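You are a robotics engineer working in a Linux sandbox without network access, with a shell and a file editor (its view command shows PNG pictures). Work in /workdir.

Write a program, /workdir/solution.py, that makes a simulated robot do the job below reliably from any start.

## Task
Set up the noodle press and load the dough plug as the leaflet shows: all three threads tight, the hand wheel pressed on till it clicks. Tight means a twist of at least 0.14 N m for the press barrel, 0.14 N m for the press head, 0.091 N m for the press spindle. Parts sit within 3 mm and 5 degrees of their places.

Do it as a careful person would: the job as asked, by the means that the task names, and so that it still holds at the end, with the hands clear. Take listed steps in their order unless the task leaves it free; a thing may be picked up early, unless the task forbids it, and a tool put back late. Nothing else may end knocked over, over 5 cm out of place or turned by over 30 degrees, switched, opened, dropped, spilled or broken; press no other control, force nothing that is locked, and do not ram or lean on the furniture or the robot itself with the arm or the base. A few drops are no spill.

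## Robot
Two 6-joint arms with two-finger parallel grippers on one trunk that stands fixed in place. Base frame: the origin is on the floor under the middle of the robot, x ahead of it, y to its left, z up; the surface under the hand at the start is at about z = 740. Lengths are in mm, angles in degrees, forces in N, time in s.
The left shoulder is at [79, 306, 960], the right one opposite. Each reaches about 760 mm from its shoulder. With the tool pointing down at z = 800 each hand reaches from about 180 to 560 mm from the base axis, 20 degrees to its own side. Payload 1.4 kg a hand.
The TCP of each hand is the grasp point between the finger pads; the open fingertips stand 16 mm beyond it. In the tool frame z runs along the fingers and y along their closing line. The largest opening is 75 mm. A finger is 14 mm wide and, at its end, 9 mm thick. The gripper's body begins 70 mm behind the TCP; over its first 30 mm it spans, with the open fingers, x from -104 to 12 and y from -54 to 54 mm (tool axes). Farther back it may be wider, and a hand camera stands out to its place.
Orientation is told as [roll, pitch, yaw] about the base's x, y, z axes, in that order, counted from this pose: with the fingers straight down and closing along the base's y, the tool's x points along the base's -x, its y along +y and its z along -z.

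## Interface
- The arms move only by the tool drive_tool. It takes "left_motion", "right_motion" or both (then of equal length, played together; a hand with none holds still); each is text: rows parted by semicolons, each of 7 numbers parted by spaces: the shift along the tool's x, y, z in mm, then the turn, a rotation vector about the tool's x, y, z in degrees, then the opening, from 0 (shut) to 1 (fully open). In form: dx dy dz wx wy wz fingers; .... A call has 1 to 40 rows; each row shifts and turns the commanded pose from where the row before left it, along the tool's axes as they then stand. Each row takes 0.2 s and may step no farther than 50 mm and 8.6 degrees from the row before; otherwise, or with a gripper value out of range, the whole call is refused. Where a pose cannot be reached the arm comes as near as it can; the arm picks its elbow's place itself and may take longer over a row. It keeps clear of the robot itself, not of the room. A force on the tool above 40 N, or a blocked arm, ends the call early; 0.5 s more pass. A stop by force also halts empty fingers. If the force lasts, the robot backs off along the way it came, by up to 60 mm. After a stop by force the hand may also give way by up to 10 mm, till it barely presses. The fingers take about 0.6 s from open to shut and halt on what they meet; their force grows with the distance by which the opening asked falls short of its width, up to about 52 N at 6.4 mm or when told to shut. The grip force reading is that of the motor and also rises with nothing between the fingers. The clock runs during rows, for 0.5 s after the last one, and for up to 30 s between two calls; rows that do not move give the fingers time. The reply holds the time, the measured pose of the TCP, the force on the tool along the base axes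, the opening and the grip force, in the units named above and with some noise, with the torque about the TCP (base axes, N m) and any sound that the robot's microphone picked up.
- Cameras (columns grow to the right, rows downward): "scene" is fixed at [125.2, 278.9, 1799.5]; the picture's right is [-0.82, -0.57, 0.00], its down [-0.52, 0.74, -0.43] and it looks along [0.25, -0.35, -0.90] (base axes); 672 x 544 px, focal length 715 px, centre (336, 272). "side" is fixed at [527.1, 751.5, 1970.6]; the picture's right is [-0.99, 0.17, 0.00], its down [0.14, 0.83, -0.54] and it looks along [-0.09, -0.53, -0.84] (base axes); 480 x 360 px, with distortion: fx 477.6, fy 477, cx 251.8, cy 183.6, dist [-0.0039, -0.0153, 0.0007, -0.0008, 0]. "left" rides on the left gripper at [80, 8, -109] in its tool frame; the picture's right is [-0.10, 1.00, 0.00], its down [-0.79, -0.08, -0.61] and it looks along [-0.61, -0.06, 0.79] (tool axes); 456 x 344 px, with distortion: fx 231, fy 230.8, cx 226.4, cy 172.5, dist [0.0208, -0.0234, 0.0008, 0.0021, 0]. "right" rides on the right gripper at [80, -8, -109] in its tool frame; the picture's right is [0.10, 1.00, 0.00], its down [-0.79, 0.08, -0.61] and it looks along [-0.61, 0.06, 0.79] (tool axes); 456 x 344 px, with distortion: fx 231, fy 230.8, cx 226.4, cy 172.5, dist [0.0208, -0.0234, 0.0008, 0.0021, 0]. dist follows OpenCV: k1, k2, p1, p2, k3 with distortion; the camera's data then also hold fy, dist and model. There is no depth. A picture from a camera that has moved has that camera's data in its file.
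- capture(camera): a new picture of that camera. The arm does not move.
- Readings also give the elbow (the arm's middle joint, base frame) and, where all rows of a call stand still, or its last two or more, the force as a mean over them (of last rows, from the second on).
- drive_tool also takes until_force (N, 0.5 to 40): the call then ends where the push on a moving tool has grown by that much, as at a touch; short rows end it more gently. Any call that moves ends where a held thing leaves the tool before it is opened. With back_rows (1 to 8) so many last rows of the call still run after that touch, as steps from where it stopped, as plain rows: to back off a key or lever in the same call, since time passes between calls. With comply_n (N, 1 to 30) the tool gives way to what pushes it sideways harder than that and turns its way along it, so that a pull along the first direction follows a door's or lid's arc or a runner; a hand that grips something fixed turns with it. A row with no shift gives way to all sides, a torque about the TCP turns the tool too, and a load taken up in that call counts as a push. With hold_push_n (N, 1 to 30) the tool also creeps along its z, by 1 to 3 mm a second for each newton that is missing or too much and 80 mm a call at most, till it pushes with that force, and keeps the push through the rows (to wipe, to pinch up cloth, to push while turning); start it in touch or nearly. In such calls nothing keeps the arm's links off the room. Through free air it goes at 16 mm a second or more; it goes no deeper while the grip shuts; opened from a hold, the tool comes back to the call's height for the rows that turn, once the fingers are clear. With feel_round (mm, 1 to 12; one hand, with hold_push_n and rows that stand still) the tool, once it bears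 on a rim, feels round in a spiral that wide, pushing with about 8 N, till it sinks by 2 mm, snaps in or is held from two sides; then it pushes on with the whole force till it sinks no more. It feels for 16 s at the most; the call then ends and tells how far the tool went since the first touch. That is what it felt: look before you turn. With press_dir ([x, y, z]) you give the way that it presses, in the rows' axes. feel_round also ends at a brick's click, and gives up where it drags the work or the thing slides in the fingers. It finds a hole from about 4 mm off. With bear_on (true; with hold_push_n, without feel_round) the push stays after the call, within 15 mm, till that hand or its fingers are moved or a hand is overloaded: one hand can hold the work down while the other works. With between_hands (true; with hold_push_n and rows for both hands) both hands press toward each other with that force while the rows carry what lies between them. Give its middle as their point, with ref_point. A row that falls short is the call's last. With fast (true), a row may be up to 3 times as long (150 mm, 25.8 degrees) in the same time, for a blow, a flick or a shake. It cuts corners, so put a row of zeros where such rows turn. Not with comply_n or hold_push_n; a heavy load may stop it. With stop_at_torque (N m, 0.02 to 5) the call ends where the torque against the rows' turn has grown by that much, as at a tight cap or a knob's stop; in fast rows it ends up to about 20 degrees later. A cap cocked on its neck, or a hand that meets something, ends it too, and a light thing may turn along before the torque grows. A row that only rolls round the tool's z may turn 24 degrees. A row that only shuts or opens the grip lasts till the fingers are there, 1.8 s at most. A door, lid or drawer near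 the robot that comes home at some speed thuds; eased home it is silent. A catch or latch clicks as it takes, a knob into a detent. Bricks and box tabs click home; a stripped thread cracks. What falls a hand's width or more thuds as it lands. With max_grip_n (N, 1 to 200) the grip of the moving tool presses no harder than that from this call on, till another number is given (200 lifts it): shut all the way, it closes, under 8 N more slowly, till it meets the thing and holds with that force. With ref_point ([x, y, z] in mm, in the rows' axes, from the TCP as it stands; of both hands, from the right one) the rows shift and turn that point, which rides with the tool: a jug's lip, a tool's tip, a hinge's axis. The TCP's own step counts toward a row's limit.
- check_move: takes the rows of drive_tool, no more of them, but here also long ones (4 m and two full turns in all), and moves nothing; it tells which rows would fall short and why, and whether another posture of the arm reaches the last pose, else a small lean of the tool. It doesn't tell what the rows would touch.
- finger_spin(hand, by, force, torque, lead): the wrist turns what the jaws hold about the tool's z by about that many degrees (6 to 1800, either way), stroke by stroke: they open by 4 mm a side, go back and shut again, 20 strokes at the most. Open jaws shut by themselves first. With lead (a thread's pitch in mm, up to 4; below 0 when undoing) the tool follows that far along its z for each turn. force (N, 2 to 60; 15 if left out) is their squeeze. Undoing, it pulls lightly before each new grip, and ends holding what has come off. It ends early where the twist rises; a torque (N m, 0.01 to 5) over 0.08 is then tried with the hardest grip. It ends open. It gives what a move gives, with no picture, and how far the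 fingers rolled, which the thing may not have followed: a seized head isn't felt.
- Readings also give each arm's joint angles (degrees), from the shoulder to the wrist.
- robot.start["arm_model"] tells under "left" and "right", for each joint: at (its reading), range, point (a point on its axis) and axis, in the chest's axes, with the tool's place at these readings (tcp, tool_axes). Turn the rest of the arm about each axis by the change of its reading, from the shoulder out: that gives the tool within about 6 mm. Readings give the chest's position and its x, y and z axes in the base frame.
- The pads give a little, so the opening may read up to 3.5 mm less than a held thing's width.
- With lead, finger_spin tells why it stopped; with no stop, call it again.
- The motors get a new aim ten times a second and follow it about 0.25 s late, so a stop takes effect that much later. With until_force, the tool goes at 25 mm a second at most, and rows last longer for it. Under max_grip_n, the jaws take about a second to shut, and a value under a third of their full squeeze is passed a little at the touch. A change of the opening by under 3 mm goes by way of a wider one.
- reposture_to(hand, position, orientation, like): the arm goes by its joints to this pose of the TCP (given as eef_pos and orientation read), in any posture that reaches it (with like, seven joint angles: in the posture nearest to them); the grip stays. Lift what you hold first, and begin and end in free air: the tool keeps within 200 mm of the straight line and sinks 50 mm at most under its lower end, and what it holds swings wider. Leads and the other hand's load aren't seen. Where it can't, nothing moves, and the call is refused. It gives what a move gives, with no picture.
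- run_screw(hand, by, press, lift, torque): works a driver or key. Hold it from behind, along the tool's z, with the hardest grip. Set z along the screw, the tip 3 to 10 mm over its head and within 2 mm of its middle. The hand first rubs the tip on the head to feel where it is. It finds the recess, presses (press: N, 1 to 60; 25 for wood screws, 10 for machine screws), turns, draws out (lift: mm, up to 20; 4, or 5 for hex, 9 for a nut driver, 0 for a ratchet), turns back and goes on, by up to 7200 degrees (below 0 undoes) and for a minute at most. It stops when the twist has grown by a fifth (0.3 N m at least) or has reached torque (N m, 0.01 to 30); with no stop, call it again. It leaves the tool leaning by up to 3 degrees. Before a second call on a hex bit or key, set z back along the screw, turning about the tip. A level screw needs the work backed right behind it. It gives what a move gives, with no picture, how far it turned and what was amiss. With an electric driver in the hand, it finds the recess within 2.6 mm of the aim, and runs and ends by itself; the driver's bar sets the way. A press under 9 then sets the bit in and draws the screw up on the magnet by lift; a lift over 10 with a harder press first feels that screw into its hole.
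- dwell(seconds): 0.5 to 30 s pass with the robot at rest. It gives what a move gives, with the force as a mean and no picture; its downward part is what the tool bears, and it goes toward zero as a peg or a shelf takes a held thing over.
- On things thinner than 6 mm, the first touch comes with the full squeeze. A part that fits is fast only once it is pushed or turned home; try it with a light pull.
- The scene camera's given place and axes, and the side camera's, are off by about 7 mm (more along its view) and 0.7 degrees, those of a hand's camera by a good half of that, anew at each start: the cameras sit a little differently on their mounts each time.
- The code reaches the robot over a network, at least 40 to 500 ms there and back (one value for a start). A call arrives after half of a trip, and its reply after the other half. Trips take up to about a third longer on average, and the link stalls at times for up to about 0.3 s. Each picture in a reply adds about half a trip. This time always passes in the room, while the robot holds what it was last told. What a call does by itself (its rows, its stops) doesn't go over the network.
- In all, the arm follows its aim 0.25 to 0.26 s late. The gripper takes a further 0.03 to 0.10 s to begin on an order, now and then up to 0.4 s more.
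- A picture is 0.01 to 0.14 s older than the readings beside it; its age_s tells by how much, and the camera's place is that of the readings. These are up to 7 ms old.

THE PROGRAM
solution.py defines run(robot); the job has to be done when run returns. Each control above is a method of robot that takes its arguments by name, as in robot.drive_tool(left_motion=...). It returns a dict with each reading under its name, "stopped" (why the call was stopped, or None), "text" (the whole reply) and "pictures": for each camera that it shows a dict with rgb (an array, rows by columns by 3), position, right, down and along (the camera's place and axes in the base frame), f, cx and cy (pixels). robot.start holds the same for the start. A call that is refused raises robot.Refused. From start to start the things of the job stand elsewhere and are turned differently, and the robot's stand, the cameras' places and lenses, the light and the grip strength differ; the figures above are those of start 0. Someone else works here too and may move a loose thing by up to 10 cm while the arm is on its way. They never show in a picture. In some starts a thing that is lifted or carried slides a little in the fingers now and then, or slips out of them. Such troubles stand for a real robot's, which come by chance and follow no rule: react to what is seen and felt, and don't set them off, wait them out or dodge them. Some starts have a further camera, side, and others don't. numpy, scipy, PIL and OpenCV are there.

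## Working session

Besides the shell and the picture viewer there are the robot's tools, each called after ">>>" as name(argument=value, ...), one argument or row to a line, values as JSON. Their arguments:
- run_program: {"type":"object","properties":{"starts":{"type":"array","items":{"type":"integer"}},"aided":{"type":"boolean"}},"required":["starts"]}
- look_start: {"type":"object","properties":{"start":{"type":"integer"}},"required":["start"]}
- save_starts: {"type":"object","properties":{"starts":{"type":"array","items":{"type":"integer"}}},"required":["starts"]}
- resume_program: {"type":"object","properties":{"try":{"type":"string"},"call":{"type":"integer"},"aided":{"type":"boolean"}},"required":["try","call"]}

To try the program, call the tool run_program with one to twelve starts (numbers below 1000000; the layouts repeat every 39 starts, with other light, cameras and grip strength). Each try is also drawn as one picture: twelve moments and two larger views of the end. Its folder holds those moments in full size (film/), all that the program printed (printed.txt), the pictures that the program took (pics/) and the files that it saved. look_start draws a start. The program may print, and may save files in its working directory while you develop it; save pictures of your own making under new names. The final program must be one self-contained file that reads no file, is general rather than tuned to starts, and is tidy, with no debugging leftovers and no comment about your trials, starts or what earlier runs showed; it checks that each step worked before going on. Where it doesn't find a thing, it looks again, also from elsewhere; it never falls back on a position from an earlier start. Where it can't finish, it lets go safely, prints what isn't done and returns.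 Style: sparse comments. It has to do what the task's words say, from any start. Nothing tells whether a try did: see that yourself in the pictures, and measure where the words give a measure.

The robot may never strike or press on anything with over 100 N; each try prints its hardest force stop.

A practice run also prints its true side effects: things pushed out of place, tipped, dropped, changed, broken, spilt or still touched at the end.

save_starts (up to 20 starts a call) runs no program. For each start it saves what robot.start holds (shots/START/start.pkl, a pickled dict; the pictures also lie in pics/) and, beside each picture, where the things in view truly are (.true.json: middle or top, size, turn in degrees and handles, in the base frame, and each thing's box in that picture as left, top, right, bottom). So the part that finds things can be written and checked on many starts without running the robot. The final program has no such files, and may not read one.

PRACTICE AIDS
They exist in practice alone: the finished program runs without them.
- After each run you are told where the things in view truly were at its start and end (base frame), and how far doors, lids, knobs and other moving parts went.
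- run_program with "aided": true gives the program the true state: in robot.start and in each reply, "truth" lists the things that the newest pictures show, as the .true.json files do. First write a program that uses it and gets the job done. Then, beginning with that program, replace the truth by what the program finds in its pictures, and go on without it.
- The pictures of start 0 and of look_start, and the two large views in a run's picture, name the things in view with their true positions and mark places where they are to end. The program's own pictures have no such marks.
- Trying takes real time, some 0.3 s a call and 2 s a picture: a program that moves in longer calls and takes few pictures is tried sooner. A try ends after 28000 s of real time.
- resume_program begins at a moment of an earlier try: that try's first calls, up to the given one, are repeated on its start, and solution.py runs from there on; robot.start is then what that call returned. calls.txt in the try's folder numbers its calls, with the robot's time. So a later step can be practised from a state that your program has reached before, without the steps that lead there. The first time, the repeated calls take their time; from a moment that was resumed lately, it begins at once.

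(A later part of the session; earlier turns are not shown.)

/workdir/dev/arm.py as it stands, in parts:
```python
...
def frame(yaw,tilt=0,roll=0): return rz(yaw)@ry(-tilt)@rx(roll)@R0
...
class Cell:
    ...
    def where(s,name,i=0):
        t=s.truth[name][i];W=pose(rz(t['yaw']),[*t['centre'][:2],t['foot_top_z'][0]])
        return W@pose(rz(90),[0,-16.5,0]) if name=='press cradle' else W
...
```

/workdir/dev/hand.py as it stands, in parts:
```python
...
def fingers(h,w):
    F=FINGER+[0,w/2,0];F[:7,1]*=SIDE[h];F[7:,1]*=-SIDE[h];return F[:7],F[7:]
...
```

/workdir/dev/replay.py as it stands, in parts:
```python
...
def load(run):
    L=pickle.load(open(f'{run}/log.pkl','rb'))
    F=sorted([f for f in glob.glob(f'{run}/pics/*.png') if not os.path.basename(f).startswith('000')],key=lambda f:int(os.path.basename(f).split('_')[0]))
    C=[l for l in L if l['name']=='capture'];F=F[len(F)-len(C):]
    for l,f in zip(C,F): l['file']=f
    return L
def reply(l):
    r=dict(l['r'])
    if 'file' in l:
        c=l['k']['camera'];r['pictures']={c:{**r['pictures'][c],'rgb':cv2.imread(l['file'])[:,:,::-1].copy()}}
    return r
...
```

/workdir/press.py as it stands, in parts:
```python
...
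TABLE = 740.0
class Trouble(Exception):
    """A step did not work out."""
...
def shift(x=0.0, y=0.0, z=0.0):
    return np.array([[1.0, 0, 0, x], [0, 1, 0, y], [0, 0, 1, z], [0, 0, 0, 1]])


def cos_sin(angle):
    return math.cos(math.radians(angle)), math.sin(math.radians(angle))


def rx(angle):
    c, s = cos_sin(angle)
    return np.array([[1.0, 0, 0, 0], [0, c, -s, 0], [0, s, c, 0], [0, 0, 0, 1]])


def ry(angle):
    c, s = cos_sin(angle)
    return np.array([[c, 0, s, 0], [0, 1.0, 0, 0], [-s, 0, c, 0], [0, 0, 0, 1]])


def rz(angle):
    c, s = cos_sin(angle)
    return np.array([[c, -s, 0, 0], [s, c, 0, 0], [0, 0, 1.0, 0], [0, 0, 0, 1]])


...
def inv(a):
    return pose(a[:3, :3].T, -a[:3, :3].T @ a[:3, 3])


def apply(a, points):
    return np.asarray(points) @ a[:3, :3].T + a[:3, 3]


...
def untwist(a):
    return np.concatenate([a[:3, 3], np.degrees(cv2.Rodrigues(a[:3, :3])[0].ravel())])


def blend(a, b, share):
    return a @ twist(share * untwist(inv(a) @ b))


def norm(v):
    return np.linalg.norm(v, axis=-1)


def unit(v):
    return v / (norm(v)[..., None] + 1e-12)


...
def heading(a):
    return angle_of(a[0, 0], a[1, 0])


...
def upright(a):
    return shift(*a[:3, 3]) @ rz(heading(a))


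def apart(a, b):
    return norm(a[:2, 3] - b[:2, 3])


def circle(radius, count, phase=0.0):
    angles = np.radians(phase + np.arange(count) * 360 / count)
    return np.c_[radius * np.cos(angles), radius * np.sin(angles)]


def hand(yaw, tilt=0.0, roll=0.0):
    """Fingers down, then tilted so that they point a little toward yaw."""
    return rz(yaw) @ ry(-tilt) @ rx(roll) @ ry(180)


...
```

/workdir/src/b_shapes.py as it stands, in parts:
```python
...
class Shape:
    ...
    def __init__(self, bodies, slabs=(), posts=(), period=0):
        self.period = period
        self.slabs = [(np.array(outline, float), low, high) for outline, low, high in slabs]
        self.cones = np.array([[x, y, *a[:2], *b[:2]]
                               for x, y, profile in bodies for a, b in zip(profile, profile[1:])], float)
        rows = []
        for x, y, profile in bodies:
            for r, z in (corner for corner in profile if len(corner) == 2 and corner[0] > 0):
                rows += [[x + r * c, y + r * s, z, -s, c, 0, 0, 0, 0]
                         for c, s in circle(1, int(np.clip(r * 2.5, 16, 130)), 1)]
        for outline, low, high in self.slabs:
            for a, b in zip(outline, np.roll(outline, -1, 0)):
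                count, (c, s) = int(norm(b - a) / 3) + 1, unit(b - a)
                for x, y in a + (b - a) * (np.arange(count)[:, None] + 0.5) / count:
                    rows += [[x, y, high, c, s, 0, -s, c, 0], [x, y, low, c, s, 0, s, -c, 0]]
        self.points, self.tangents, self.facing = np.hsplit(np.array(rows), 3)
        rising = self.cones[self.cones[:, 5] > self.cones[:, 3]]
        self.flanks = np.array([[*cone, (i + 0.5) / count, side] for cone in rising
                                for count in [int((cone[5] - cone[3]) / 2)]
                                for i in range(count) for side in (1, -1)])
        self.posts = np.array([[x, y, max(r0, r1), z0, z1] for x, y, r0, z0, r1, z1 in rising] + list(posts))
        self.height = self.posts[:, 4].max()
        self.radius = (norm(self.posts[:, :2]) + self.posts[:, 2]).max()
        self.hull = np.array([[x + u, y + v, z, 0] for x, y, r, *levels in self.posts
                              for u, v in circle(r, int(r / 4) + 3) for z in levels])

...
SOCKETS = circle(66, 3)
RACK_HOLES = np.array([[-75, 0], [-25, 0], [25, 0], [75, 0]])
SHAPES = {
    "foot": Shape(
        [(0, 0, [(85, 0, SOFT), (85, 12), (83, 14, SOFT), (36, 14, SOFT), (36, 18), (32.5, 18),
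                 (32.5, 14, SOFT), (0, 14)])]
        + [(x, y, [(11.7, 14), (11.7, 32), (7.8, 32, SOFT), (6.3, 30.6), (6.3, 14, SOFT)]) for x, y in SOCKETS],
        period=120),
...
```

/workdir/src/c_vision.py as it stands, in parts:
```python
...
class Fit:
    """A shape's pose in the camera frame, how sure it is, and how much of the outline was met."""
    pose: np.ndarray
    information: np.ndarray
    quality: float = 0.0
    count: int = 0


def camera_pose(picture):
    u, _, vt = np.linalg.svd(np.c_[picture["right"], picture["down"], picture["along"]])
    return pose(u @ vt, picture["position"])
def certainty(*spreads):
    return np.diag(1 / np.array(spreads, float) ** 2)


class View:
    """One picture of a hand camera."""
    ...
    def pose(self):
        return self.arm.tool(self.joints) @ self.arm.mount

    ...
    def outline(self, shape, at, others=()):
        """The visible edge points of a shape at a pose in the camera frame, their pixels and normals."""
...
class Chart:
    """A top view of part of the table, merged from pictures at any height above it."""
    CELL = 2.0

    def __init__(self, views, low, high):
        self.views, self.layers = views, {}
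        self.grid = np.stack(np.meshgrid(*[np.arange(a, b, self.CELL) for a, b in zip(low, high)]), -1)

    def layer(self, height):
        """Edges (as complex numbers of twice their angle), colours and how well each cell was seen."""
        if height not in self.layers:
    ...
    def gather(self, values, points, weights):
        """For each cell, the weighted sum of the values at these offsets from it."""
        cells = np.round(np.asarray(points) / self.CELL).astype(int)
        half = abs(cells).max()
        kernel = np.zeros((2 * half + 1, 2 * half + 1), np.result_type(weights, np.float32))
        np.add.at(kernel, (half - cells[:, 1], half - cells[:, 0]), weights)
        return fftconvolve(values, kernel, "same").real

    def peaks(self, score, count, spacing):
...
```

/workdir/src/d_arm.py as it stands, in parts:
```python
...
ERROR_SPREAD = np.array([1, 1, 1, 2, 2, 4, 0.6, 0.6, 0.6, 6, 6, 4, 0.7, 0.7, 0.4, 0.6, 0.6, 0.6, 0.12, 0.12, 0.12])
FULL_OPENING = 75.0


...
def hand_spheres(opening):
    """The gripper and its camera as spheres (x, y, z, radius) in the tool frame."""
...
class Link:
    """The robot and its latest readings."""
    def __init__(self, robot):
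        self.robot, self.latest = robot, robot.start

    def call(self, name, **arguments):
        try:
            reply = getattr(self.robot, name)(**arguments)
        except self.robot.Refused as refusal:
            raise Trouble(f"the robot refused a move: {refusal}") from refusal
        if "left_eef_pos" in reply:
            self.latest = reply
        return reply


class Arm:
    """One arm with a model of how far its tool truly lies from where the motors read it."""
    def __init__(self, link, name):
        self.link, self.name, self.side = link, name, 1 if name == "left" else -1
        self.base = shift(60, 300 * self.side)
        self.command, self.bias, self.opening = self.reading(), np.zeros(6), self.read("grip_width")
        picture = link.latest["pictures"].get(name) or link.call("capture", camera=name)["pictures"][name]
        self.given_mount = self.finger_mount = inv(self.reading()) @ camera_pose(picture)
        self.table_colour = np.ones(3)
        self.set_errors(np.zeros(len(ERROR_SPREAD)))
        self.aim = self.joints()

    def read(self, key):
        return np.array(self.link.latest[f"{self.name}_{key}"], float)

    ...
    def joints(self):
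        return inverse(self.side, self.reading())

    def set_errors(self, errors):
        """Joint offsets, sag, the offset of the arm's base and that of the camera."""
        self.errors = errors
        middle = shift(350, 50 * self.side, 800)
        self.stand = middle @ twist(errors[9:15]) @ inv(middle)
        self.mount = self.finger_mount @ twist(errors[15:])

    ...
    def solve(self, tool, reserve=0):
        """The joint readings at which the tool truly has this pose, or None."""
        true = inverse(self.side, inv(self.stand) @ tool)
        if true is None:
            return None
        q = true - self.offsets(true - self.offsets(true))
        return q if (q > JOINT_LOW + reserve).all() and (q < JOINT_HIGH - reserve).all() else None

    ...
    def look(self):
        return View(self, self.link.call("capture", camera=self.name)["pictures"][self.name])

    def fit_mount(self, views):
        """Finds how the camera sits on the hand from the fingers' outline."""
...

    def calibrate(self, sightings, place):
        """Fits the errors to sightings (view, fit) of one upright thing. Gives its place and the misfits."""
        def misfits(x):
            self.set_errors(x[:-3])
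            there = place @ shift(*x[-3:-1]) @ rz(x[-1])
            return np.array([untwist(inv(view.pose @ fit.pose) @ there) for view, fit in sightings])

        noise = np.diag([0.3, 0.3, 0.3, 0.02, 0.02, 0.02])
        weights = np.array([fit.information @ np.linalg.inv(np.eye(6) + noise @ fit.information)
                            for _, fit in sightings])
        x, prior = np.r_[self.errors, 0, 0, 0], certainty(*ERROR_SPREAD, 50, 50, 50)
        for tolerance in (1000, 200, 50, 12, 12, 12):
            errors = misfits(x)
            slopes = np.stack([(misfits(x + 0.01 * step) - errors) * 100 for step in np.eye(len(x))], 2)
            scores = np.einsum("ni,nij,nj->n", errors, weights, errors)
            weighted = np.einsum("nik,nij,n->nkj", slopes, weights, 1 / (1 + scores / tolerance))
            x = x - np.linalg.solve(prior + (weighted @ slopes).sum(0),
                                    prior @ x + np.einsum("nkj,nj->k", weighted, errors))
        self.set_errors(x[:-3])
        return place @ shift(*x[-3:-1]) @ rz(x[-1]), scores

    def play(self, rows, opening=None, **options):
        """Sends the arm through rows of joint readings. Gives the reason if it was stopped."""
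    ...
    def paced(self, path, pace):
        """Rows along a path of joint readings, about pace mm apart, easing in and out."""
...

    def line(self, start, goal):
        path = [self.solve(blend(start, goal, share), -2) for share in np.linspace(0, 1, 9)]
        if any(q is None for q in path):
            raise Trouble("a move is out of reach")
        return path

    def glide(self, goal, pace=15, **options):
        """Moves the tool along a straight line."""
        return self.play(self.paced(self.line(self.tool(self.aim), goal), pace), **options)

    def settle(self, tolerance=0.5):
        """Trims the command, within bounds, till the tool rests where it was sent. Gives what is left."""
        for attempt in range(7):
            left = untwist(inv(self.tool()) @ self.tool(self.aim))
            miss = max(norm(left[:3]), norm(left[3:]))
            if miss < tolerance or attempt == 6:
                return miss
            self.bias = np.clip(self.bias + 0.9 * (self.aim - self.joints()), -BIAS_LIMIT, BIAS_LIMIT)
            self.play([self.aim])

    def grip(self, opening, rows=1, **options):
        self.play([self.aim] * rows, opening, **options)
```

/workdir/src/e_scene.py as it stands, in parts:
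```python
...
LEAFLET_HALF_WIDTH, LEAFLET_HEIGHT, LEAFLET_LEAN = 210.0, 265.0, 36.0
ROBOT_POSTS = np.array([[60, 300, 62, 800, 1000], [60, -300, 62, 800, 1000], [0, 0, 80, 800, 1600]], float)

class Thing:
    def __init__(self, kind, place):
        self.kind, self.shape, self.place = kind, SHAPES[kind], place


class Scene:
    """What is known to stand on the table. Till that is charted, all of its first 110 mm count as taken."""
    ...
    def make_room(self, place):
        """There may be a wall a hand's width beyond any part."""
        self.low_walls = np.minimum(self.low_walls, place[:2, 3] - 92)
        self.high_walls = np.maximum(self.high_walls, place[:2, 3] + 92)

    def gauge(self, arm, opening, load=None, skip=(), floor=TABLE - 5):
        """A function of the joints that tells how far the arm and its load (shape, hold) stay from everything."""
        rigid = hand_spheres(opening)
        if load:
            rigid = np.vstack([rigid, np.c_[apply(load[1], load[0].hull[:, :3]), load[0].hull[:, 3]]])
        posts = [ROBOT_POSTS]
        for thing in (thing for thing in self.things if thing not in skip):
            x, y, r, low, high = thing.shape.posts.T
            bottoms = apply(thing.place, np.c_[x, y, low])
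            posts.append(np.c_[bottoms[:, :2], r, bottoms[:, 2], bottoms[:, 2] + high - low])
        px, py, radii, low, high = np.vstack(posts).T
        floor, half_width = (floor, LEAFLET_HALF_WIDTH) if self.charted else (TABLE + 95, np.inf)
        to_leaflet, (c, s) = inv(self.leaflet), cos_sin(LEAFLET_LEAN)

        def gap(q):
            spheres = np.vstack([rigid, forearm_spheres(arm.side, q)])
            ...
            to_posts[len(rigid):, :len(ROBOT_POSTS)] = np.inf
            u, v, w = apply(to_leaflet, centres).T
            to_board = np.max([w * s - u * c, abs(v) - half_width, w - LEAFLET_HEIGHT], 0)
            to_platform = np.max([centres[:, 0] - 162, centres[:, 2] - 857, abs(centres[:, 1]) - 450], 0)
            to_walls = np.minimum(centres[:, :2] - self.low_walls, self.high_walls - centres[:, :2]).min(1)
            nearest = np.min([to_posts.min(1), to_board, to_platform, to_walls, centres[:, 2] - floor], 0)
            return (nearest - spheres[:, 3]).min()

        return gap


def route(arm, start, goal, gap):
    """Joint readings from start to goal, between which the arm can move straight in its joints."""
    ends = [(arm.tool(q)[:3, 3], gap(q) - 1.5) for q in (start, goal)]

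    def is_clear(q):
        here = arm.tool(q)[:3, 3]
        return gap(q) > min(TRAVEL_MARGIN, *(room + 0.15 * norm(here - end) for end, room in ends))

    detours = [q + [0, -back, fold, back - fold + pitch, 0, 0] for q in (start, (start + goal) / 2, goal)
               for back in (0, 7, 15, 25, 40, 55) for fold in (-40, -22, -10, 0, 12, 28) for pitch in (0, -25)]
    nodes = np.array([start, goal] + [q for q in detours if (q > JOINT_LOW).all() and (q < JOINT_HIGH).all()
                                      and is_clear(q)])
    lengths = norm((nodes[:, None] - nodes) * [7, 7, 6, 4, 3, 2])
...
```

```bash
cd /workdir; python - <<'E'
def sub(f,a,b):
    s=open(f).read();assert a in s,(f,a);open(f,'w').write(s.replace(a,b))
f='src/d_arm.py'
sub(f,'''    def calibrate(self, sightings, place):
        """Fits the errors to sightings (view, fit) of one upright thing. Gives its place and the misfits."""
''','''    def calibrate(self, sightings, place):
        """Fits the errors to sightings (view, fit) of the foot. Gives its place and the misfits."""
''')
sub(f,'''            return np.array([untwist(inv(view.pose @ fit.pose) @ there) for view, fit in sightings])
''','''            gaps = [inv(view.pose @ fit.pose) @ there for view, fit in sightings]
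            return np.array([untwist(gap @ rz(-120 * round(heading(gap) / 120))) for gap in gaps])
''')
sub(f,'''        self.table_colour = np.ones(3)
''','''        self.table_colour, self.load, self.hold = np.ones(3), None, None
''')
sub(f,'''        return View(self, self.link.call("capture", camera=self.name)["pictures"][self.name])
''','''        view = View(self, self.link.call("capture", camera=self.name)["pictures"][self.name])
        if self.load:
            self.load.place = self.tool(view.joints) @ self.hold
        return view
''')
sub(f,'''    def glide(self, goal, pace=15, **options):
        """Moves the tool along a straight line."""
        return self.play(self.paced(self.line(self.tool(self.aim), goal), pace), **options)
''','''    def follow(self, rows, opening=None):
        stopped = self.play(rows, opening)
        if stopped:
            raise Trouble(f"the {self.name} arm {stopped}")

    def glide(self, goal, pace=15, rest=1):
        """Moves the tool along a straight line."""
        rows = self.paced(self.line(self.tool(self.aim), goal), pace)
        self.follow(rows + rows[-1:] * rest)

    def rise(self, height, pace=15):
        self.glide(shift(z=height) @ self.tool(self.aim), pace, 2)

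    def push(self, force):
        """How much farther the soft joints have to be sent for the tool to press down with this force."""
        height = self.tool(self.aim)[2, 3]
        levers = np.array([height - self.tool(self.aim + 0.01 * step)[2, 3] for step in np.eye(6)]) * 100
        return force * levers * np.degrees(1) ** 2 / 1000 / STIFFNESS
''')
sub(f,'''    def line(self, start, goal):
        path = [self.solve(blend(start, goal, share), -2) for share in np.linspace(0, 1, 9)]
        if any(q is None for q in path):
            raise Trouble("a move is out of reach")
        return path
''','''    def reach(self, tool):
        q = self.solve(tool, -2)
        if q is None:
            raise Trouble("a move is out of reach")
        return q
''')
sub(f,'''        rows = self.paced(self.line(self.tool(self.aim), goal), pace)
''','''        start = self.tool(self.aim)
        rows = self.paced([self.reach(blend(start, goal, share)) for share in np.linspace(0, 1, 9)], pace)
''')
sub(f,'''            self.play([self.aim])
''','''            self.follow([self.aim])
''')
sub(f,'FULL_OPENING = 75.0\n','STIFFNESS = np.array([80, 80, 80, 10, 10, 10])  # N m per radian\nFULL_OPENING = 75.0\n')
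sub(f,'''    def grip(self, opening, rows=1, **options):
        self.play([self.aim] * rows, opening, **options)
''','''    def open(self, opening):
        self.load = None
        self.play([self.aim], opening)

    def shut(self, force):
        """Gives the width of what the fingers met."""
        self.play([self.aim], 0, max_grip_n=force)
        self.play([self.aim] * 2)
        return self.read("grip_width")
''')
f='src/e_scene.py'
sub(f,'''    def __init__(self, kind, place):
        self.kind, self.shape, self.place = kind, SHAPES[kind], place
''','''    def __init__(self, kind, place, carrier=None):
        self.kind, self.shape, self.place, self.carrier = kind, SHAPES[kind], place, carrier
''')
sub(f,'''    def gauge(self, arm, opening, load=None, skip=(), floor=TABLE - 5):
        """A function of the joints that tells how far the arm and its load (shape, hold) stay from everything."""
        rigid = hand_spheres(opening)
        if load:
            rigid = np.vstack([rigid, np.c_[apply(load[1], load[0].hull[:, :3]), load[0].hull[:, 3]]])
        posts = [ROBOT_POSTS]
        for thing in (thing for thing in self.things if thing not in skip):
''','''    def add(self, kind, place, carrier=None):
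        self.things.append(Thing(kind, place, carrier))
        if kind != "saucer":
            self.make_room(place)
        return self.things[-1]

    def all(self, kind):
        return [thing for thing in self.things if thing.kind == kind]

    def move(self, thing, place):
        """Notes a thing's new place, and that of what it carries."""
        for rider in self.things:
            if rider.carrier is thing:
                self.move(rider, upright(place) @ inv(upright(thing.place)) @ rider.place)
        thing.place = place
        self.make_room(place)

    def is_taken(self, place, radius, own=None):
        return any((norm(apply(thing.place, thing.shape.posts[:, :3] * [1, 1, 0])[:, :2] - place[:2, 3])
                    < thing.shape.posts[:, 2] + radius).any() for thing in self.things if thing is not own)

    def gauge(self, arm, opening, skip=None, loaded=False, floor=TABLE - 5):
        """A function of the joints that tells how far the arm stays from everything."""
        rigid = hand_spheres(opening)
        if loaded:
            rigid = np.vstack([rigid, np.pad(apply(arm.hold, arm.load.shape.hull), ((0, 0), (0, 1)))])
        posts = [ROBOT_POSTS, PARKED_POSTS * [1, -arm.side, 1, 1, 1]]
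        for thing in (thing for thing in self.things if thing is not skip):
''')
sub(f,'''

class Thing:''','''PARKED_POSTS = np.array([[280, 415, 105, 980, 1400], [140, 345, 60, 1000, 1400]], float)


class Thing:''')
sub('src/b_shapes.py','[[x + u, y + v, z, 0] for','[[x + u, y + v, z] for')
sub(f,'''        return gap

''','''        return gap

    def travel(self, arm, goal, opening=None):
        gap = self.gauge(arm, max(arm.opening, opening or 0), arm.load, bool(arm.load), TABLE + 15)
        stops = route(arm, arm.aim, goal, gap)
        arm.bias = np.zeros(6)
        arm.follow([row for a, b in zip(stops, stops[1:]) for row in arm.paced(np.linspace(a, b, 9), 40)]
                   + [goal] * 3, opening)

    def park(self, arm):
        goal = arm.reach(arm.base @ rz(28 * arm.side) @ shift(215, 0, 1000) @ hand(0))
        if norm(goal - arm.aim) > 12:
            self.travel(arm, goal)

''')
sub('src/c_vision.py','CELL = 2.0','CELL = 2.5')
E
cat > src/f_finding.py <<'E'
# Finding things

# The heights of each thing's clearest outlines, and its colour inside the first of them: brightness,
# red and yellow as log ratios to the table's. The surest come first.
LOOKS = {
    "foot": ((13, 32), (-0.35, 0.62, 0.02)), "rack": ((26,), (-0.13, 0.25, 0.3)), "head": ((24,), (-0.4, 0.26, 0.95)),
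    "piston": ((11,), (-0.45, -0.47, -0.35)), "die": ((17,), (-0.35, 0.25, 0.9)), "cradle": ((8,), (0.25, 0, 0)),
    "dish": ((26,), (0.38, 0, 0)), "saucer": ((13,), (0.23, -0.12, -0.08)), "barrel": ((77,), (-0.15, 0, 0)),
    "wheel": ((24,), (-0.65, 0, 0)), "plug": ((38,), (0.35, 0.04, 0.04)), "spindle": ((43,), (0.1, 0, 0)),
}
TABLE_AREA = (130, -760), (880, 560)
SWEEP = ((-15, 245, 960, (12,)), (0, 290, 960, (20, -18, -52)), (20, 440, 930, (-50, -28, -5, 18)))
STANDING = certainty(4, 4, 1, 0.5, 0.5, 5)
GOOD_FIT = 0.72
LEG_FLOOR, SAUCER_FLOOR = 6.0, 5.0


def tones(colours):
    return colours.mean(2), colours[..., 0] - colours[..., 1], colours[..., 1] - colours[..., 2]


def propose(chart, kind, count):
    """The likeliest upright places of a thing in the chart, with their scores."""
    (heights, colour), shape = LOOKS[kind], SHAPES[kind]
    _, colours, weight = chart.layer(heights[0])
    strange = np.minimum(sum(((tone - usual) / spread) ** 2
                             for tone, usual, spread in zip(tones(colours), colour, (0.45, 0.14, 0.22))), 4)
    yaws, scores = np.arange(0, shape.period or 1, 250 / shape.radius), []
    for yaw in yaws:
        points, tangents = apply(rz(yaw), shape.points), apply(rz(yaw), shape.tangents)
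        levels, across = [abs(points[:, 2] - height) <= 2 for height in heights], tangents[:, 0] - 1j * tangents[:, 1]
        rim = points[levels[0], :2]
        scores.append(np.mean([chart.gather(chart.layer(height)[0], points[level, :2], -across[level] ** 2 / level.sum())
                               for height, level in zip(heights, levels)], 0)
                      - 0.2 * chart.gather(strange, rim - 4 * unit(rim), 1 / len(rim)))
    scores = np.where(weight > 0.005, scores, -1)
    return [(shift(*chart.grid[cell], TABLE) @ rz(yaws[scores.argmax(0)[cell]]), scores.max(0)[cell])
            for cell in chart.peaks(scores.max(0), count, 20)]


def find_leaflet(chart, beyond_x):
    """The middle of the leaflet's lower edge: a bright line of the board's length."""
    bright = np.clip(chart.layer(0)[1].mean(2), 0.05, 0.25)
    along, past = np.arange(-208, 209, 2), np.r_[-250:-214:2, 216:252:2]
    strips = [(x, ys, weight) for depth in (2, 5, 8)
              for x, ys, weight in ((depth, along, 1), (-depth, along, -1), (depth, past, -2))]
    x, y, weights = np.array([(x, y, weight) for x, ys, weight in strips for y in ys]).T
    scores = {yaw: chart.gather(bright, apply(rz(yaw), np.c_[x, y, 0 * x])[:, :2], weights)
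              * (chart.grid[..., 0] > beyond_x) for yaw in range(-12, 13)}
    yaw = max(scores, key=lambda yaw: scores[yaw].max())
    return shift(*chart.grid[chart.peaks(scores[yaw], 1, 0)[0]], TABLE) @ rz(yaw) @ shift(-8)


def red_disc(views):
    """Roughly where the foot is, by its colour alone."""
    chart = Chart(views, (100, -500), (750, 400))
    disc = np.vstack([circle(r, r) for r in range(10, 85, 8)])
    share = chart.gather(np.float32(tones(chart.layer(14)[1])[1] > 0.35), disc, 1 / len(disc))
    return shift(*chart.grid[share > share.max() - 0.02].mean(0), TABLE) if share.max() > 0.6 else None


def sight_foot(view):
    place = red_disc([view])
    if place is None:
        return None
    best = max((view.fit(SHAPES["foot"], inv(view.pose) @ place @ rz(yaw), certainty(15, 15, 15, 4, 4, 30),
                         widths=(7, 5, 4, 3, 2, 1.3, 0.9, 0.7)) for yaw in range(0, 120, 15)), key=Fit.merit)
    return best if best.merit() > GOOD_FIT else None


class Eyes:
    """Calibrates the arms, charts the table and keeps track of the things on it."""

    def __init__(self, scene, arms):
        self.scene, self.arms, self.views, self.bare_spots = scene, arms, [], []

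    def take(self, arm):
        for other in self.arms:
            if other is not arm:
                self.scene.park(other)

    def look_from(self, arm, q):
        self.take(arm)
        self.scene.travel(arm, q, None if arm.load else FULL_OPENING)
        return arm.look()

    def sweep(self, arm, offset=0):
        stops = [arm.solve(arm.base @ rz((bearing - offset) * arm.side) @ shift(radius, 0, height) @ hand(0, tilt))
                 for tilt, radius, height, bearings in SWEEP for bearing in bearings]
        gap = self.scene.gauge(arm, FULL_OPENING)
        return [self.look_from(arm, q) for q in stops if q is not None and gap(q) > 15]

    def viewpoints(self, arm, spot, count):
        """Postures, as near and as unlike as may be, in which the hand camera sees the spot."""
        gap, found = self.scene.gauge(arm, FULL_OPENING, arm.load, bool(arm.load), TABLE + 15), []
        for distance in range(230, 640, 35):
            for yaw, tilt in itertools.product(sorted(range(-90, 91, 15), key=abs), (0, 12, -10, 24, 36)):
                q = arm.solve(shift(*spot[:3, 3]) @ hand(arm.bearing(spot) + yaw, tilt)
                              @ shift(0.38 * distance - 80, 0, 109 - 0.925 * distance), 3)
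                if q is not None and gap(q) > 20:
                    found.append(q)
            if len(found) > 4 * count:
                break
        chosen = found[:1]
        while len(chosen) < min(count, len(found)):
            chosen.append(max(found, key=lambda q: norm((q - chosen) * [2, 2, 2, 1, 1, 1]).min()))
        return chosen

    def calibrate(self, arm, foot):
        """Learns an arm's errors from pictures of the foot, and gives the foot's place."""
        for attempt in range(3):
            views = self.sweep(arm, 8 * attempt)
            if not attempt:
                arm.fit_mount(views)
            spot = red_disc(views) if foot is None or attempt == 1 else foot
            if spot is None:
                continue
            views += [self.look_from(arm, q) for q in sorted(self.viewpoints(arm, spot, 9), key=lambda q: q[5])]
            sightings = [(view, fit) for view in views for fit in [sight_foot(view)] if fit]
            if len(sightings) < 6:
                continue
            seen = upright(sightings[-1][0].pose @ sightings[-1][1].pose)
            place, misfits = arm.calibrate(sightings, shift(z=TABLE - seen[2, 3]) @ seen)
            if (misfits < 60).mean() > 0.75:
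                self.views += views
                return place
            arm.set_errors(0 * arm.errors)
        raise Trouble(f"the {arm.name} hand camera could not be calibrated on the foot")

    def prepare(self):
        foot = None
        for arm in self.arms:
            place = self.calibrate(arm, foot)
            if foot is not None and apart(place, foot) < 35:
                place = place @ rz(120 * round(heading(inv(place) @ foot) / 120))
                arm.frame = foot @ inv(place)
                arm.set_errors(arm.errors)
            else:
                foot = place
            own = [view for view in self.views if view.arm is arm]
            _, colours, weight = Chart(own, (320, 150 * arm.side - 300), (520, 150 * arm.side + 300)).layer(0)
            arm.table_colour = np.exp(np.median(colours[weight > 0.01], 0) / 2)
        self.scene.add("foot", foot)
        self.chart_table()

    def confirm(self, kind, place):
        """Fits a thing in the three pictures that show its place best. Gives the place and how well it fitted."""
        shape = SHAPES[kind]
        views = sorted(self.views, key=lambda view: -len(view.outline(shape, inv(view.pose) @ place)[0])
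                       / norm((view.pose - place)[:3, 3]) ** 2)[:3]
        fits = [view.fit(shape, inv(view.pose) @ place, certainty(3, 3, 1.5, 0.7, 0.7, 4)) for view in views]
        found = [view.pose @ fit.pose for view, fit in zip(views, fits)]
        middle = np.median([seen[:2, 3] for seen in found], 0)
        merits = sorted(fit.merit() * (norm(seen[:2, 3] - middle) < 6) for fit, seen in zip(fits, found))
        return shift(*middle, place[2, 3]) @ rz(heading(found[0])), merits[1]

    def identify(self, chart, kind):
        """Adds the thing to the scene if the chart shows it. Otherwise gives the places that came nearest."""
        saucers, options = self.scene.all("saucer"), []
        for place, score in propose(chart, kind, 8):
            if kind == "plug" and saucers and apart(place, saucers[0].place) < 25:
                place = shift(z=SAUCER_FLOOR) @ place
            elif self.scene.is_taken(place, 8):
                continue
            u, v, _ = apply(inv(self.scene.leaflet), place[:3, 3])
            if len(options) < 3 and (u < 0 or abs(v) > LEAFLET_HALF_WIDTH):
                options.append((*self.confirm(kind, place), score))
        good = [option for option in options if option[1] > GOOD_FIT + 0.03 and option[2] > 0.2]
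        if good:
            self.scene.add(kind, max(good, key=lambda option: 2 * option[1] + option[2])[0])
        return [] if good else [option[0] for option in options[:2]]

    def chart_table(self):
        for attempt in range(4):
            chart = Chart(self.views, *TABLE_AREA)
            self.scene.leaflet = find_leaflet(chart, self.scene.all("foot")[0].place[0, 3] + 85)
            doubts = {kind: self.identify(chart, kind) for kind in LOOKS if not self.scene.all(kind)}
            missing = [kind for kind in doubts if kind != "saucer" and not self.scene.all(kind)]
            if not missing or attempt == 3:
                break
            for arm in self.arms:
                spots = [spot for kind in missing for spot in doubts[kind] if spot[1, 3] * arm.side > 0]
                self.views += [self.look_from(arm, q) for spot in spots for q in self.viewpoints(arm, spot, 2)]
                if attempt:
                    self.views += self.sweep(arm, 14 - 7 * attempt or 14)
        for rack in self.scene.all("rack"):
            legs = [self.confirm("leg", rack.place @ shift(*hole, LEG_FLOOR)) for hole in RACK_HOLES]
            for place, _ in sorted(legs, key=lambda leg: -leg[1])[:3]:
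                self.scene.add("leg", place, rack)
        self.scene.charted = True
        edges, colours, weight = chart.layer(0)
        plain = np.all([abs(tone) < limit for tone, limit in zip(tones(colours), (0.3, 0.07, 0.07))], 0)
        room = cv2.distanceTransform(np.uint8(plain & (abs(edges) < 0.4) & (weight > 0.02)), cv2.DIST_L2, 5)
        self.bare_spots = np.dstack([chart.grid, room * chart.CELL])[::12, ::12].reshape(-1, 3)

    def fit(self, view, thing, place, prior, start=None):
        back = inv(view.pose)
        others = [(other.shape, back @ other.place) for other in self.scene.things
                  if other is not thing and apart(other.place, place) < 200]
        return view.fit(thing.shape, back @ place, prior, others, None if start is None else back @ start)

    def track(self, view, thing, prior=STANDING):
        """Whether the picture shows a thing at its place or, if it is loose, nearby. Notes the place."""
        fit = self.fit(view, thing, thing.place, prior)
        if fit.merit() < GOOD_FIT + 0.06 and thing.kind in LOOKS and not thing.carrier:
            chart = Chart([view], thing.place[:2, 3] - 220, thing.place[:2, 3] + 220)
            places = [place for place, score in propose(chart, thing.kind, 4) if score > 0.2
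                      and apart(place, thing.place) < 130 and not self.scene.is_taken(place, 0, thing)]
            fits = [self.fit(view, thing, place, STANDING) for place in places]
            fit = max([fit] + [other for other in fits if other.merit() > GOOD_FIT + 0.03], key=Fit.merit)
        if fit.merit() < GOOD_FIT:
            return False
        if apart(view.pose @ fit.pose, thing.place) > 5 or abs(heading(inv(thing.place) @ view.pose @ fit.pose)) > 8:
            self.scene.move(thing, view.pose @ fit.pose)
        thing.place = view.pose @ fit.pose
        return True

    def locate(self, view, thing):
        """Finds a thing in this picture or else from other places; then False is given."""
        root, arm = thing, view.arm
        while root.carrier:
            root = root.carrier
        for attempt, q in enumerate(itertools.chain([None], (q for spot in [root.place] for q in
                                                             self.viewpoints(arm, spot, 4)))):
            view = view if q is None else self.look_from(arm, q)
            if self.track(view, thing) or root is not thing and self.track(view, root) and self.track(view, thing):
                return attempt == 0
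        raise Trouble(f"the {thing.kind} is not where it was")

    def watch(self, view, near):
        """Checks on the loose things around a place."""
        for thing in self.scene.things:
            if not thing.carrier and thing is not view.arm.load and 10 < apart(thing.place, near) < 220:
                at = inv(view.pose) @ thing.place
                if len(view.outline(thing.shape, at)[0]) > 0.3 * len(thing.shape.points):
                    before = thing.place
                    if self.track(view, thing) and apart(thing.place, before) < 5:
                        thing.place = before


E
python - <<'E'
def sub(f,a,b):
    s=open(f).read();assert a in s,(f,a);open(f,'w').write(s.replace(a,b))
sub('/workdir/src/c_vision.py','''    count: int = 0
''','''    count: int = 0

    def merit(self):
        return self.quality * min(1, self.count / 30)
''')
f='/workdir/src/d_arm.py'
sub(f,'self.stand = middle @','self.stand = self.frame @ middle @')
sub(f,'self.base = shift(60, 300 * self.side)','self.base, self.frame = shift(60, 300 * self.side), np.eye(4)')
E
cat > src/g_plan.py <<'E'
# Planning

@dataclass(frozen=True)
class Step:
    """How one part goes on. The first three heights are those of its bottom over the table."""
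    kind: str
    guide: str  # the part that it is lined up with
    entry: float  # where it first meets the press
    depth: float  # how far down the hand takes it, before any turning
    seat: float
    floor: float  # the fingertips stay this far over its bottom
    width: float
    force: float
    pitch: float = 0.0
    torque: float = 0.0

    @property
    def clearance(self):
        """How far the open hand has to rise to be well clear of the part."""
        return max(SHAPES[self.kind].height - self.floor + 14, 32)


STEPS = (
    Step("dish", "foot", 18, 14, 14, 13, 5, 30),
    Step("leg", "foot", 32, 14, 14, 50, 12, 30),
    Step("cradle", "foot", 103, 89, 89, 9, 49.5, 40),
    Step("die", "cradle", 106, 100, 97, 7, 42, 25),
    Step("barrel", "cradle", 115, 103, 97, 42, 49, 26, pitch=3, torque=0.3),
    Step("plug", "barrel", 174, 155, 115, 22, 38, 10),
    Step("piston", "barrel", 174, 156, 155, 19.5, 18, 20),
    Step("head", "barrel", 174, 172, 166, 5, 58, 22, pitch=3, torque=0.3),
    Step("spindle", "head", 200, 199, 187, 27, 26, 34, pitch=4, torque=0.2),
    Step("wheel", "spindle", 242, 231, 231, 11, 49, 25),
)
SEATS = {"foot": 0, **{step.kind: step.seat for step in STEPS}}
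TILTS = (0, 10, 20, -10, 28, 35, 42, -20, 48, 54, 60)
FINGER_PLAY = 15.0
HOVER = 10.0


@dataclass
class Berth:
    """Where a part is to be put down: its pose when the hand has pushed it in, and the way in."""
    place: np.ndarray
    entry: float
    period: float = 0.0
    threaded: bool = False


@dataclass
class Plan:
    cost: float
    arm: Arm = None
    grasp: np.ndarray = None


def grasps(step, tilt):
    """Tool poses in the part's frame. The dish is too wide for the hand and is pinched by its wall."""
    c, s = cos_sin(tilt)
    if step.kind == "dish":
        return [shift(0, 40.5 * side, 20) @ rx(-22 * side) @ hand(0, tilt) @ shift(z=-9) for side in (1, -1)]
    return [shift(z=step.floor + 7 * (c + abs(s))) @ hand(0, tilt) @ shift(z=-9)]


def strain(arm, gap, tool, low, high):
    """How awkward it is for the arm to move between these heights over a tool pose."""
    postures = [arm.solve(shift(z=z) @ tool, 2) for z in (high, low)]
    if any(q is None for q in postures):
        return np.inf
    room, q = min(gap(q) for q in postures), postures[1]
    return 10 / room + (q[5] / 90) ** 2 + ((q[4] - 90) / 30) ** 2 if room > 2.5 else np.inf


def approach(arm, gap, step, berth, hold):
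    """The cost, the best yaw of the part in its berth, and the range of yaws to screw it through."""
    yaws = np.arange(0, 360, berth.period or 10)
    high = max(berth.entry + HOVER, step.clearance)
    costs = np.array([strain(arm, gap, berth.place @ rz(yaw) @ inv(hold), 6, high) for yaw in yaws])
    best = costs.argmin()
    if not berth.threaded or np.isinf(costs[best]):
        return costs[best], yaws[best], None
    usable = np.roll(costs < costs[best] + 5, -best)
    first, last = yaws[best] + 10 * (usable.argmin() - 1), yaws[best] - 10 * usable[::-1].argmin()
    if first - last < 40:
        return np.inf, None, None
    return costs[best] + 200 / (first - last), min(first, max(yaws[best], last + 120)), (first, last)


def plan_transfer(scene, arms, step, thing, berth):
    """The easiest way to take a thing and put it into a berth with one grasp."""
    best = Plan(np.inf)
    yaws = range(30, 390, 60) if thing.kind == "wheel" else range(0, 360, 15)
    gaps = {arm: scene.gauge(arm, step.width + FINGER_PLAY, thing) for arm in arms}
    for tilt, arm in itertools.product(TILTS, arms):
        for grasp in grasps(step, tilt) if (tilt / 22) ** 2 < best.cost else ():
            putting = None
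            for yaw in yaws:
                cost = (tilt / 22) ** 2 + strain(arm, gaps[arm], thing.place @ rz(yaw) @ grasp, 0, step.clearance + HOVER)
                if cost < best.cost and (putting is None or berth.period):
                    putting = approach(arm, gaps[arm], step, berth, inv(rz(yaw) @ grasp))[0]
                if cost < best.cost and cost + putting < best.cost:
                    best = Plan(cost + putting, arm, rz(yaw) @ grasp)
    return best


def plan_relay(scene, arms, step, thing, berth, spots):
    """A free place on the table to which the thing can be taken, and from there on into the berth."""
    best, best_cost = None, np.inf
    places = [shift(x, y, TABLE) for x, y, room in spots if room > thing.shape.radius + 8]
    places = [place for place in places if not scene.is_taken(place, thing.shape.radius + 35, thing)]
    places.sort(key=lambda place: sum(abs(apart(place, arm.base) - 380) ** 2 for arm in arms))
    start = thing.place
    for place in places[:60:3]:
        halt = Berth(place, 0)
        cost = plan_transfer(scene, arms, step, thing, halt).cost
        if cost < best_cost:
            thing.place = place
            cost += 2 * plan_transfer(scene, arms, step, thing, berth).cost
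            thing.place = start
        if cost < best_cost:
            best, best_cost = halt, cost
    return best


E
rm src/g_job.py; cat > src/h_job.py <<'E'
# Handling

IN_HAND = certainty(1, 1, 1, 1.5, 1.5, 2)
SLIPPED = certainty(5, 5, 5, 10, 10, 10)
SEATED = certainty(2, 2, 2, 3, 3, 4)


class Job:
    def __init__(self, robot):
        self.link, self.scene = Link(robot), Scene()
        self.arms = [Arm(self.link, "right"), Arm(self.link, "left")]
        self.eyes = Eyes(self.scene, self.arms)

    def one(self, kind):
        if not self.scene.all(kind):
            raise Trouble(f"the {kind} was not found")
        return self.scene.all(kind)[0]

    def seat(self, step, socket):
        guide = upright(self.one(step.guide).place)
        return guide @ shift(*(SOCKETS[socket] if step.kind == "leg" else (0, 0)), step.seat - SEATS[step.guide])

    def berth(self, step, socket):
        return Berth(shift(z=step.depth - step.seat) @ self.seat(step, socket), step.entry - step.depth,
                     120 if step.kind == "cradle" else 0, step.pitch > 0)

    def pick(self, step, thing, berth):
        """Takes a thing with a grasp that suits the berth. Gives the arm that holds it."""
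        for _ in range(5):
            plan = plan_transfer(self.scene, self.arms, step, thing, berth)
            if plan.arm is None:
                raise Trouble(f"the {thing.kind} is out of reach")
            arm, planned, opening = plan.arm, thing.place, step.width + FINGER_PLAY
            self.eyes.take(arm)
            self.scene.travel(arm, arm.reach(shift(z=step.clearance + HOVER) @ planned @ plan.grasp), opening)
            view = arm.look()
            if not self.eyes.locate(view, thing) or apart(thing.place, planned) > 12:
                continue
            self.eyes.watch(view, thing.place)
            seen = thing.place
            arm.glide(shift(z=step.clearance - 6) @ upright(seen) @ plan.grasp)
            arm.settle(1.0)
            if not self.eyes.locate(arm.look(), thing) or apart(thing.place, seen) > 3:
                continue
            tool = upright(thing.place) @ plan.grasp
            if self.scene.gauge(arm, opening, thing)(arm.reach(tool)) < 1.5:
                continue
            arm.glide(tool, 10)
            arm.settle(0.7)
            if self.grab(arm, step, thing):
                return arm
        raise Trouble(f"the {thing.kind} could not be picked up")

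    def grab(self, arm, step, thing):
        tool, opening = arm.tool(), arm.opening
        if abs(arm.shut(step.force) + 1.2 - step.width) > 3.5:
            arm.open(opening)
            arm.rise(step.clearance)
            return False
        hold = inv(tool) @ upright(thing.place)
        if thing.kind != "dish":
            hold = shift(y=-apply(hold, [0, 0, step.floor + 7])[1]) @ hold
        arm.load, arm.hold, thing.carrier = thing, hold, None
        arm.rise(step.clearance + HOVER, 8)
        self.inspect_load(arm.look())
        return True

    def inspect_load(self, view):
        """Measures how the thing lies in the fingers."""
        arm, thing = view.arm, view.arm.load
        fit = self.eyes.fit(view, thing, thing.place, IN_HAND)
        if fit.merit() < GOOD_FIT + 0.06 or thing.kind == "dish":
            tool = arm.tool(view.joints)
            starts = [shift(z=-drop) @ tool @ shift(z=9) @ ry(swing) @ rx(roll) @ shift(z=-9) @ arm.hold
                      for drop, swing, roll in itertools.product((0, 4, 8), (0, -7, 7), (0, -6, 6))
                      if thing.kind == "dish" or not roll]
            slipped = max((self.eyes.fit(view, thing, start, SLIPPED) for start in starts), key=Fit.merit)
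            if slipped.merit() > max(fit.merit() + 0.03, GOOD_FIT) or thing.kind == "dish":
                fit = slipped
        if fit.merit() > GOOD_FIT - 0.06:
            arm.hold = arm.mount @ fit.pose
            thing.place = view.pose @ fit.pose

    def line_up(self, arm, step, berth_of, guide):
        """Brings the load to just over its berth. Gives its yaw there and the range for screwing."""
        for _ in range(4):
            berth = berth_of()
            gap = self.scene.gauge(arm, step.width + FINGER_PLAY, arm.load)
            cost, yaw, span = approach(arm, gap, step, berth, arm.hold)
            if np.isinf(cost):
                raise Trouble(f"the {step.kind} cannot be brought to its place")
            self.scene.travel(arm, arm.reach(shift(z=berth.entry + HOVER) @ berth.place @ rz(yaw) @ inv(arm.hold)))
            for _ in range(3):
                arm.settle(1.0)
                view = arm.look()
                self.inspect_load(view)
                if guide and (not self.eyes.locate(view, guide) or apart(berth_of().place, berth.place) > 10):
                    break
                over = shift(z=berth.entry + HOVER) @ berth_of().place @ rz(yaw)
                if norm(untwist(inv(arm.load.place) @ over)) < 2.5:
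                    return yaw, span
                arm.glide(over @ inv(arm.hold), 8)
        raise Trouble(f"the {step.kind} could not be lined up")

    def sink(self, arm, tool, entry):
        """Lowers the tool to a pose in short steps, and feels round wherever it gets stuck."""
        arm.glide(shift(z=entry + 2) @ tool, 5)
        arm.settle(0.4)
        stuck = 0
        while stuck < 5:
            above = arm.tool()[2, 3] - tool[2, 3]
            if above < 1.2:
                return True
            if stuck:
                self.feel_round(arm, shift(z=max(above - 2, 0)) @ tool, 1 + 0.7 * stuck, 1.5 + stuck)
            else:
                arm.glide(shift(z=max(above - 7, -1.5)) @ tool, 3)
            stuck = stuck + 1 if above - (arm.tool()[2, 3] - tool[2, 3]) < min(2.5, above / 2) else 0
        return False

    def feel_round(self, arm, tool, radius, force):
        radii, push = np.interp(range(19), [0, 5, 13, 17], [0.3, radius, radius, 0]), arm.push(force)
        arm.follow([arm.reach(shift(*(r * np.array(cos_sin(50 * i)))) @ tool) + push for i, r in enumerate(radii)])

    def twist_reading(self, arm):
        return arm.read("torque")[2]

    def screw(self, arm, step, berth, yaw, span):
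        """Turns the part in, stroke by stroke, till it is tight."""
        first, last = span
        full = 360 * (step.depth - step.seat) / step.pitch
        done, idle = 0.0, []

        def tool(angle, turned):
            return shift(z=-step.pitch * min(turned, full) / 360) @ berth.place @ rz(angle) @ inv(arm.hold)

        def advance(angle, pace, push=0.0, **options):
            nonlocal yaw, done
            extra = arm.push(push)
            stopped = arm.play([arm.reach(tool(a, done + yaw - a)) + extra
                                for a in np.linspace(yaw, angle, int(abs(yaw - angle) / pace) + 2)[1:]], **options)
            if stopped and "torque" not in stopped:
                raise Trouble(f"the {arm.name} arm {stopped}")
            if stopped:
                angle = yaw + heading(inv(berth.place @ rz(yaw)) @ arm.tool() @ arm.hold @ rz((yaw - angle) / 2))\
                    - (yaw - angle) / 2
            done, yaw = done + yaw - angle, angle
            return stopped

        thing = arm.load
        while done < full + 540:
            if advance(last, 7, 2.5 if done < 200 else 0, stop_at_torque=0.2):
                level = np.median(idle or [0.08])
                for _ in range(8):
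                    advance(yaw - 2, 2)
                    if self.twist_reading(arm) > level + step.torque:
                        advance(yaw + 5, 2)
                        return done
                    if yaw < last - 4:
                        break
                if yaw > last + 15:
                    continue
            else:
                idle.append(self.twist_reading(arm))
            arm.open(step.width + 10)
            arm.follow(arm.paced([arm.reach(tool(a, done)) for a in np.linspace(yaw, first, 25)], 40))
            arm.settle(0.8)
            yaw = first
            if abs(arm.shut(step.force) + 1.2 - step.width) > 3.5:
                raise Trouble(f"the {step.kind} was lost while it was screwed in")
            arm.load = thing
        raise Trouble(f"the {step.kind} did not get tight")

    def snap(self, arm, tool):
        """Presses the wheel on till it clicks."""
        for force in (6, 10, 14, 18):
            if self.link.heard:
                return True
            self.feel_round(arm, shift(z=max(arm.tool()[2, 3] - tool[2, 3] - 2, 0)) @ tool, 1.0, force)
        return bool(self.link.heard)

    def let_go(self, arm, step):
        arm.bias = arm.bias / 2
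        arm.follow([arm.joints()] * 2)
        arm.open(step.width + FINGER_PLAY)
        arm.rise(step.clearance, 10)

    def put(self, arm, step, berth_of, guide):
        thing = arm.load
        for _ in range(4):
            yaw, span = self.line_up(arm, step, berth_of, guide)
            berth = berth_of()
            tool = berth.place @ rz(yaw) @ inv(arm.hold)
            self.link.heard = []
            if step.kind == "wheel" and guide:
                self.sink(arm, shift(z=5) @ tool, berth.entry - 5)
                inside = self.snap(arm, tool)
            else:
                inside = self.sink(arm, tool, berth.entry)
            if inside:
                if span:
                    self.feel_round(arm, tool, 2, 3)
                    self.screw(arm, step, berth, yaw, span)
                thing.place = upright(berth.place) @ rz(heading(inv(berth.place) @ arm.tool() @ arm.hold))
                self.let_go(arm, step)
                return
            arm.glide(shift(z=berth.entry + HOVER) @ tool, 5)
        raise Trouble(f"the {step.kind} did not go in")

    def check(self, arm, step, thing, socket):
        view = arm.look()
        seat = self.seat(step, socket)
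        thing.place = seat @ rz(heading(inv(seat) @ thing.place))
        thing.carrier = self.one(step.guide)
        fit = self.eyes.fit(view, thing, thing.place, SEATED)
        return fit, untwist(inv(thing.place) @ view.pose @ fit.pose)

    def fit_part(self, step, thing, socket=0):
        def berth_of():
            return self.berth(step, socket)

        if plan_transfer(self.scene, self.arms, step, thing, berth_of()).cost > 12:
            halt = plan_relay(self.scene, self.arms, step, thing, berth_of(), self.eyes.bare_spots)
            if halt:
                self.put(self.pick(step, thing, halt), step, lambda: halt, None)
        arm = self.pick(step, thing, berth_of())
        self.put(arm, step, berth_of, self.one(step.guide))
        self.check(arm, step, thing, socket)

    def assemble(self):
        self.eyes.prepare()
        for step in STEPS:
            if step.kind == "leg":
                foot = self.one("foot").place
                sockets = sorted(range(3), key=lambda i: -apart(foot @ shift(*SOCKETS[i]), self.arms[1].base))
                for leg, socket in zip(sorted(self.scene.all("leg"), key=lambda leg: leg.place[1, 3]), sockets):
                    self.fit_part(step, leg, socket)
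            else:
                self.fit_part(step, self.one(step.kind))
        for arm in self.arms:
            self.scene.park(arm)


def run(robot):
    Job(robot).assemble()
E
python - <<'E'
def sub(f,a,b):
    s=open(f).read();assert a in s,(f,a);open(f,'w').write(s.replace(a,b))
f='/workdir/src/d_arm.py'
sub(f,'self.robot, self.latest = robot, robot.start','self.robot, self.latest, self.heard = robot, robot.start, []')
sub(f,'''            self.latest = reply
''','''            self.latest = reply
        self.heard += [line for line in reply.get("text", "").splitlines() if line.startswith("heard")]
''')
E
python - <<'E'
import pickle,glob,collections,re
S=collections.Counter()
for f in glob.glob('/workdir/runs/01*/log.pkl'):
    for l in pickle.load(open(f,'rb')):
        r=l['r']
        if r.get('stopped'): S[re.sub(r'[\d.]+','#',r['stopped'])]+=1
        for k in r:
            if 'hear' in k or 'sound' in k: S[k,str(r[k])]+=1
for k,v in S.items(): print(v,k)
E
```

```text
5 stopped in row # (right hand): the torque grew by the amount asked; the commanded pose is now the measured one
2 stopped in row # (right hand): the force on the tool passed its limit at # N (the readings are from after the stop); the commanded pose is now the measured one
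1 stopped in row # (right hand): the held thing left the tool; the commanded pose is now the measured one
1 ('heard', 'thud')
1 ('heard', 'snap')
```

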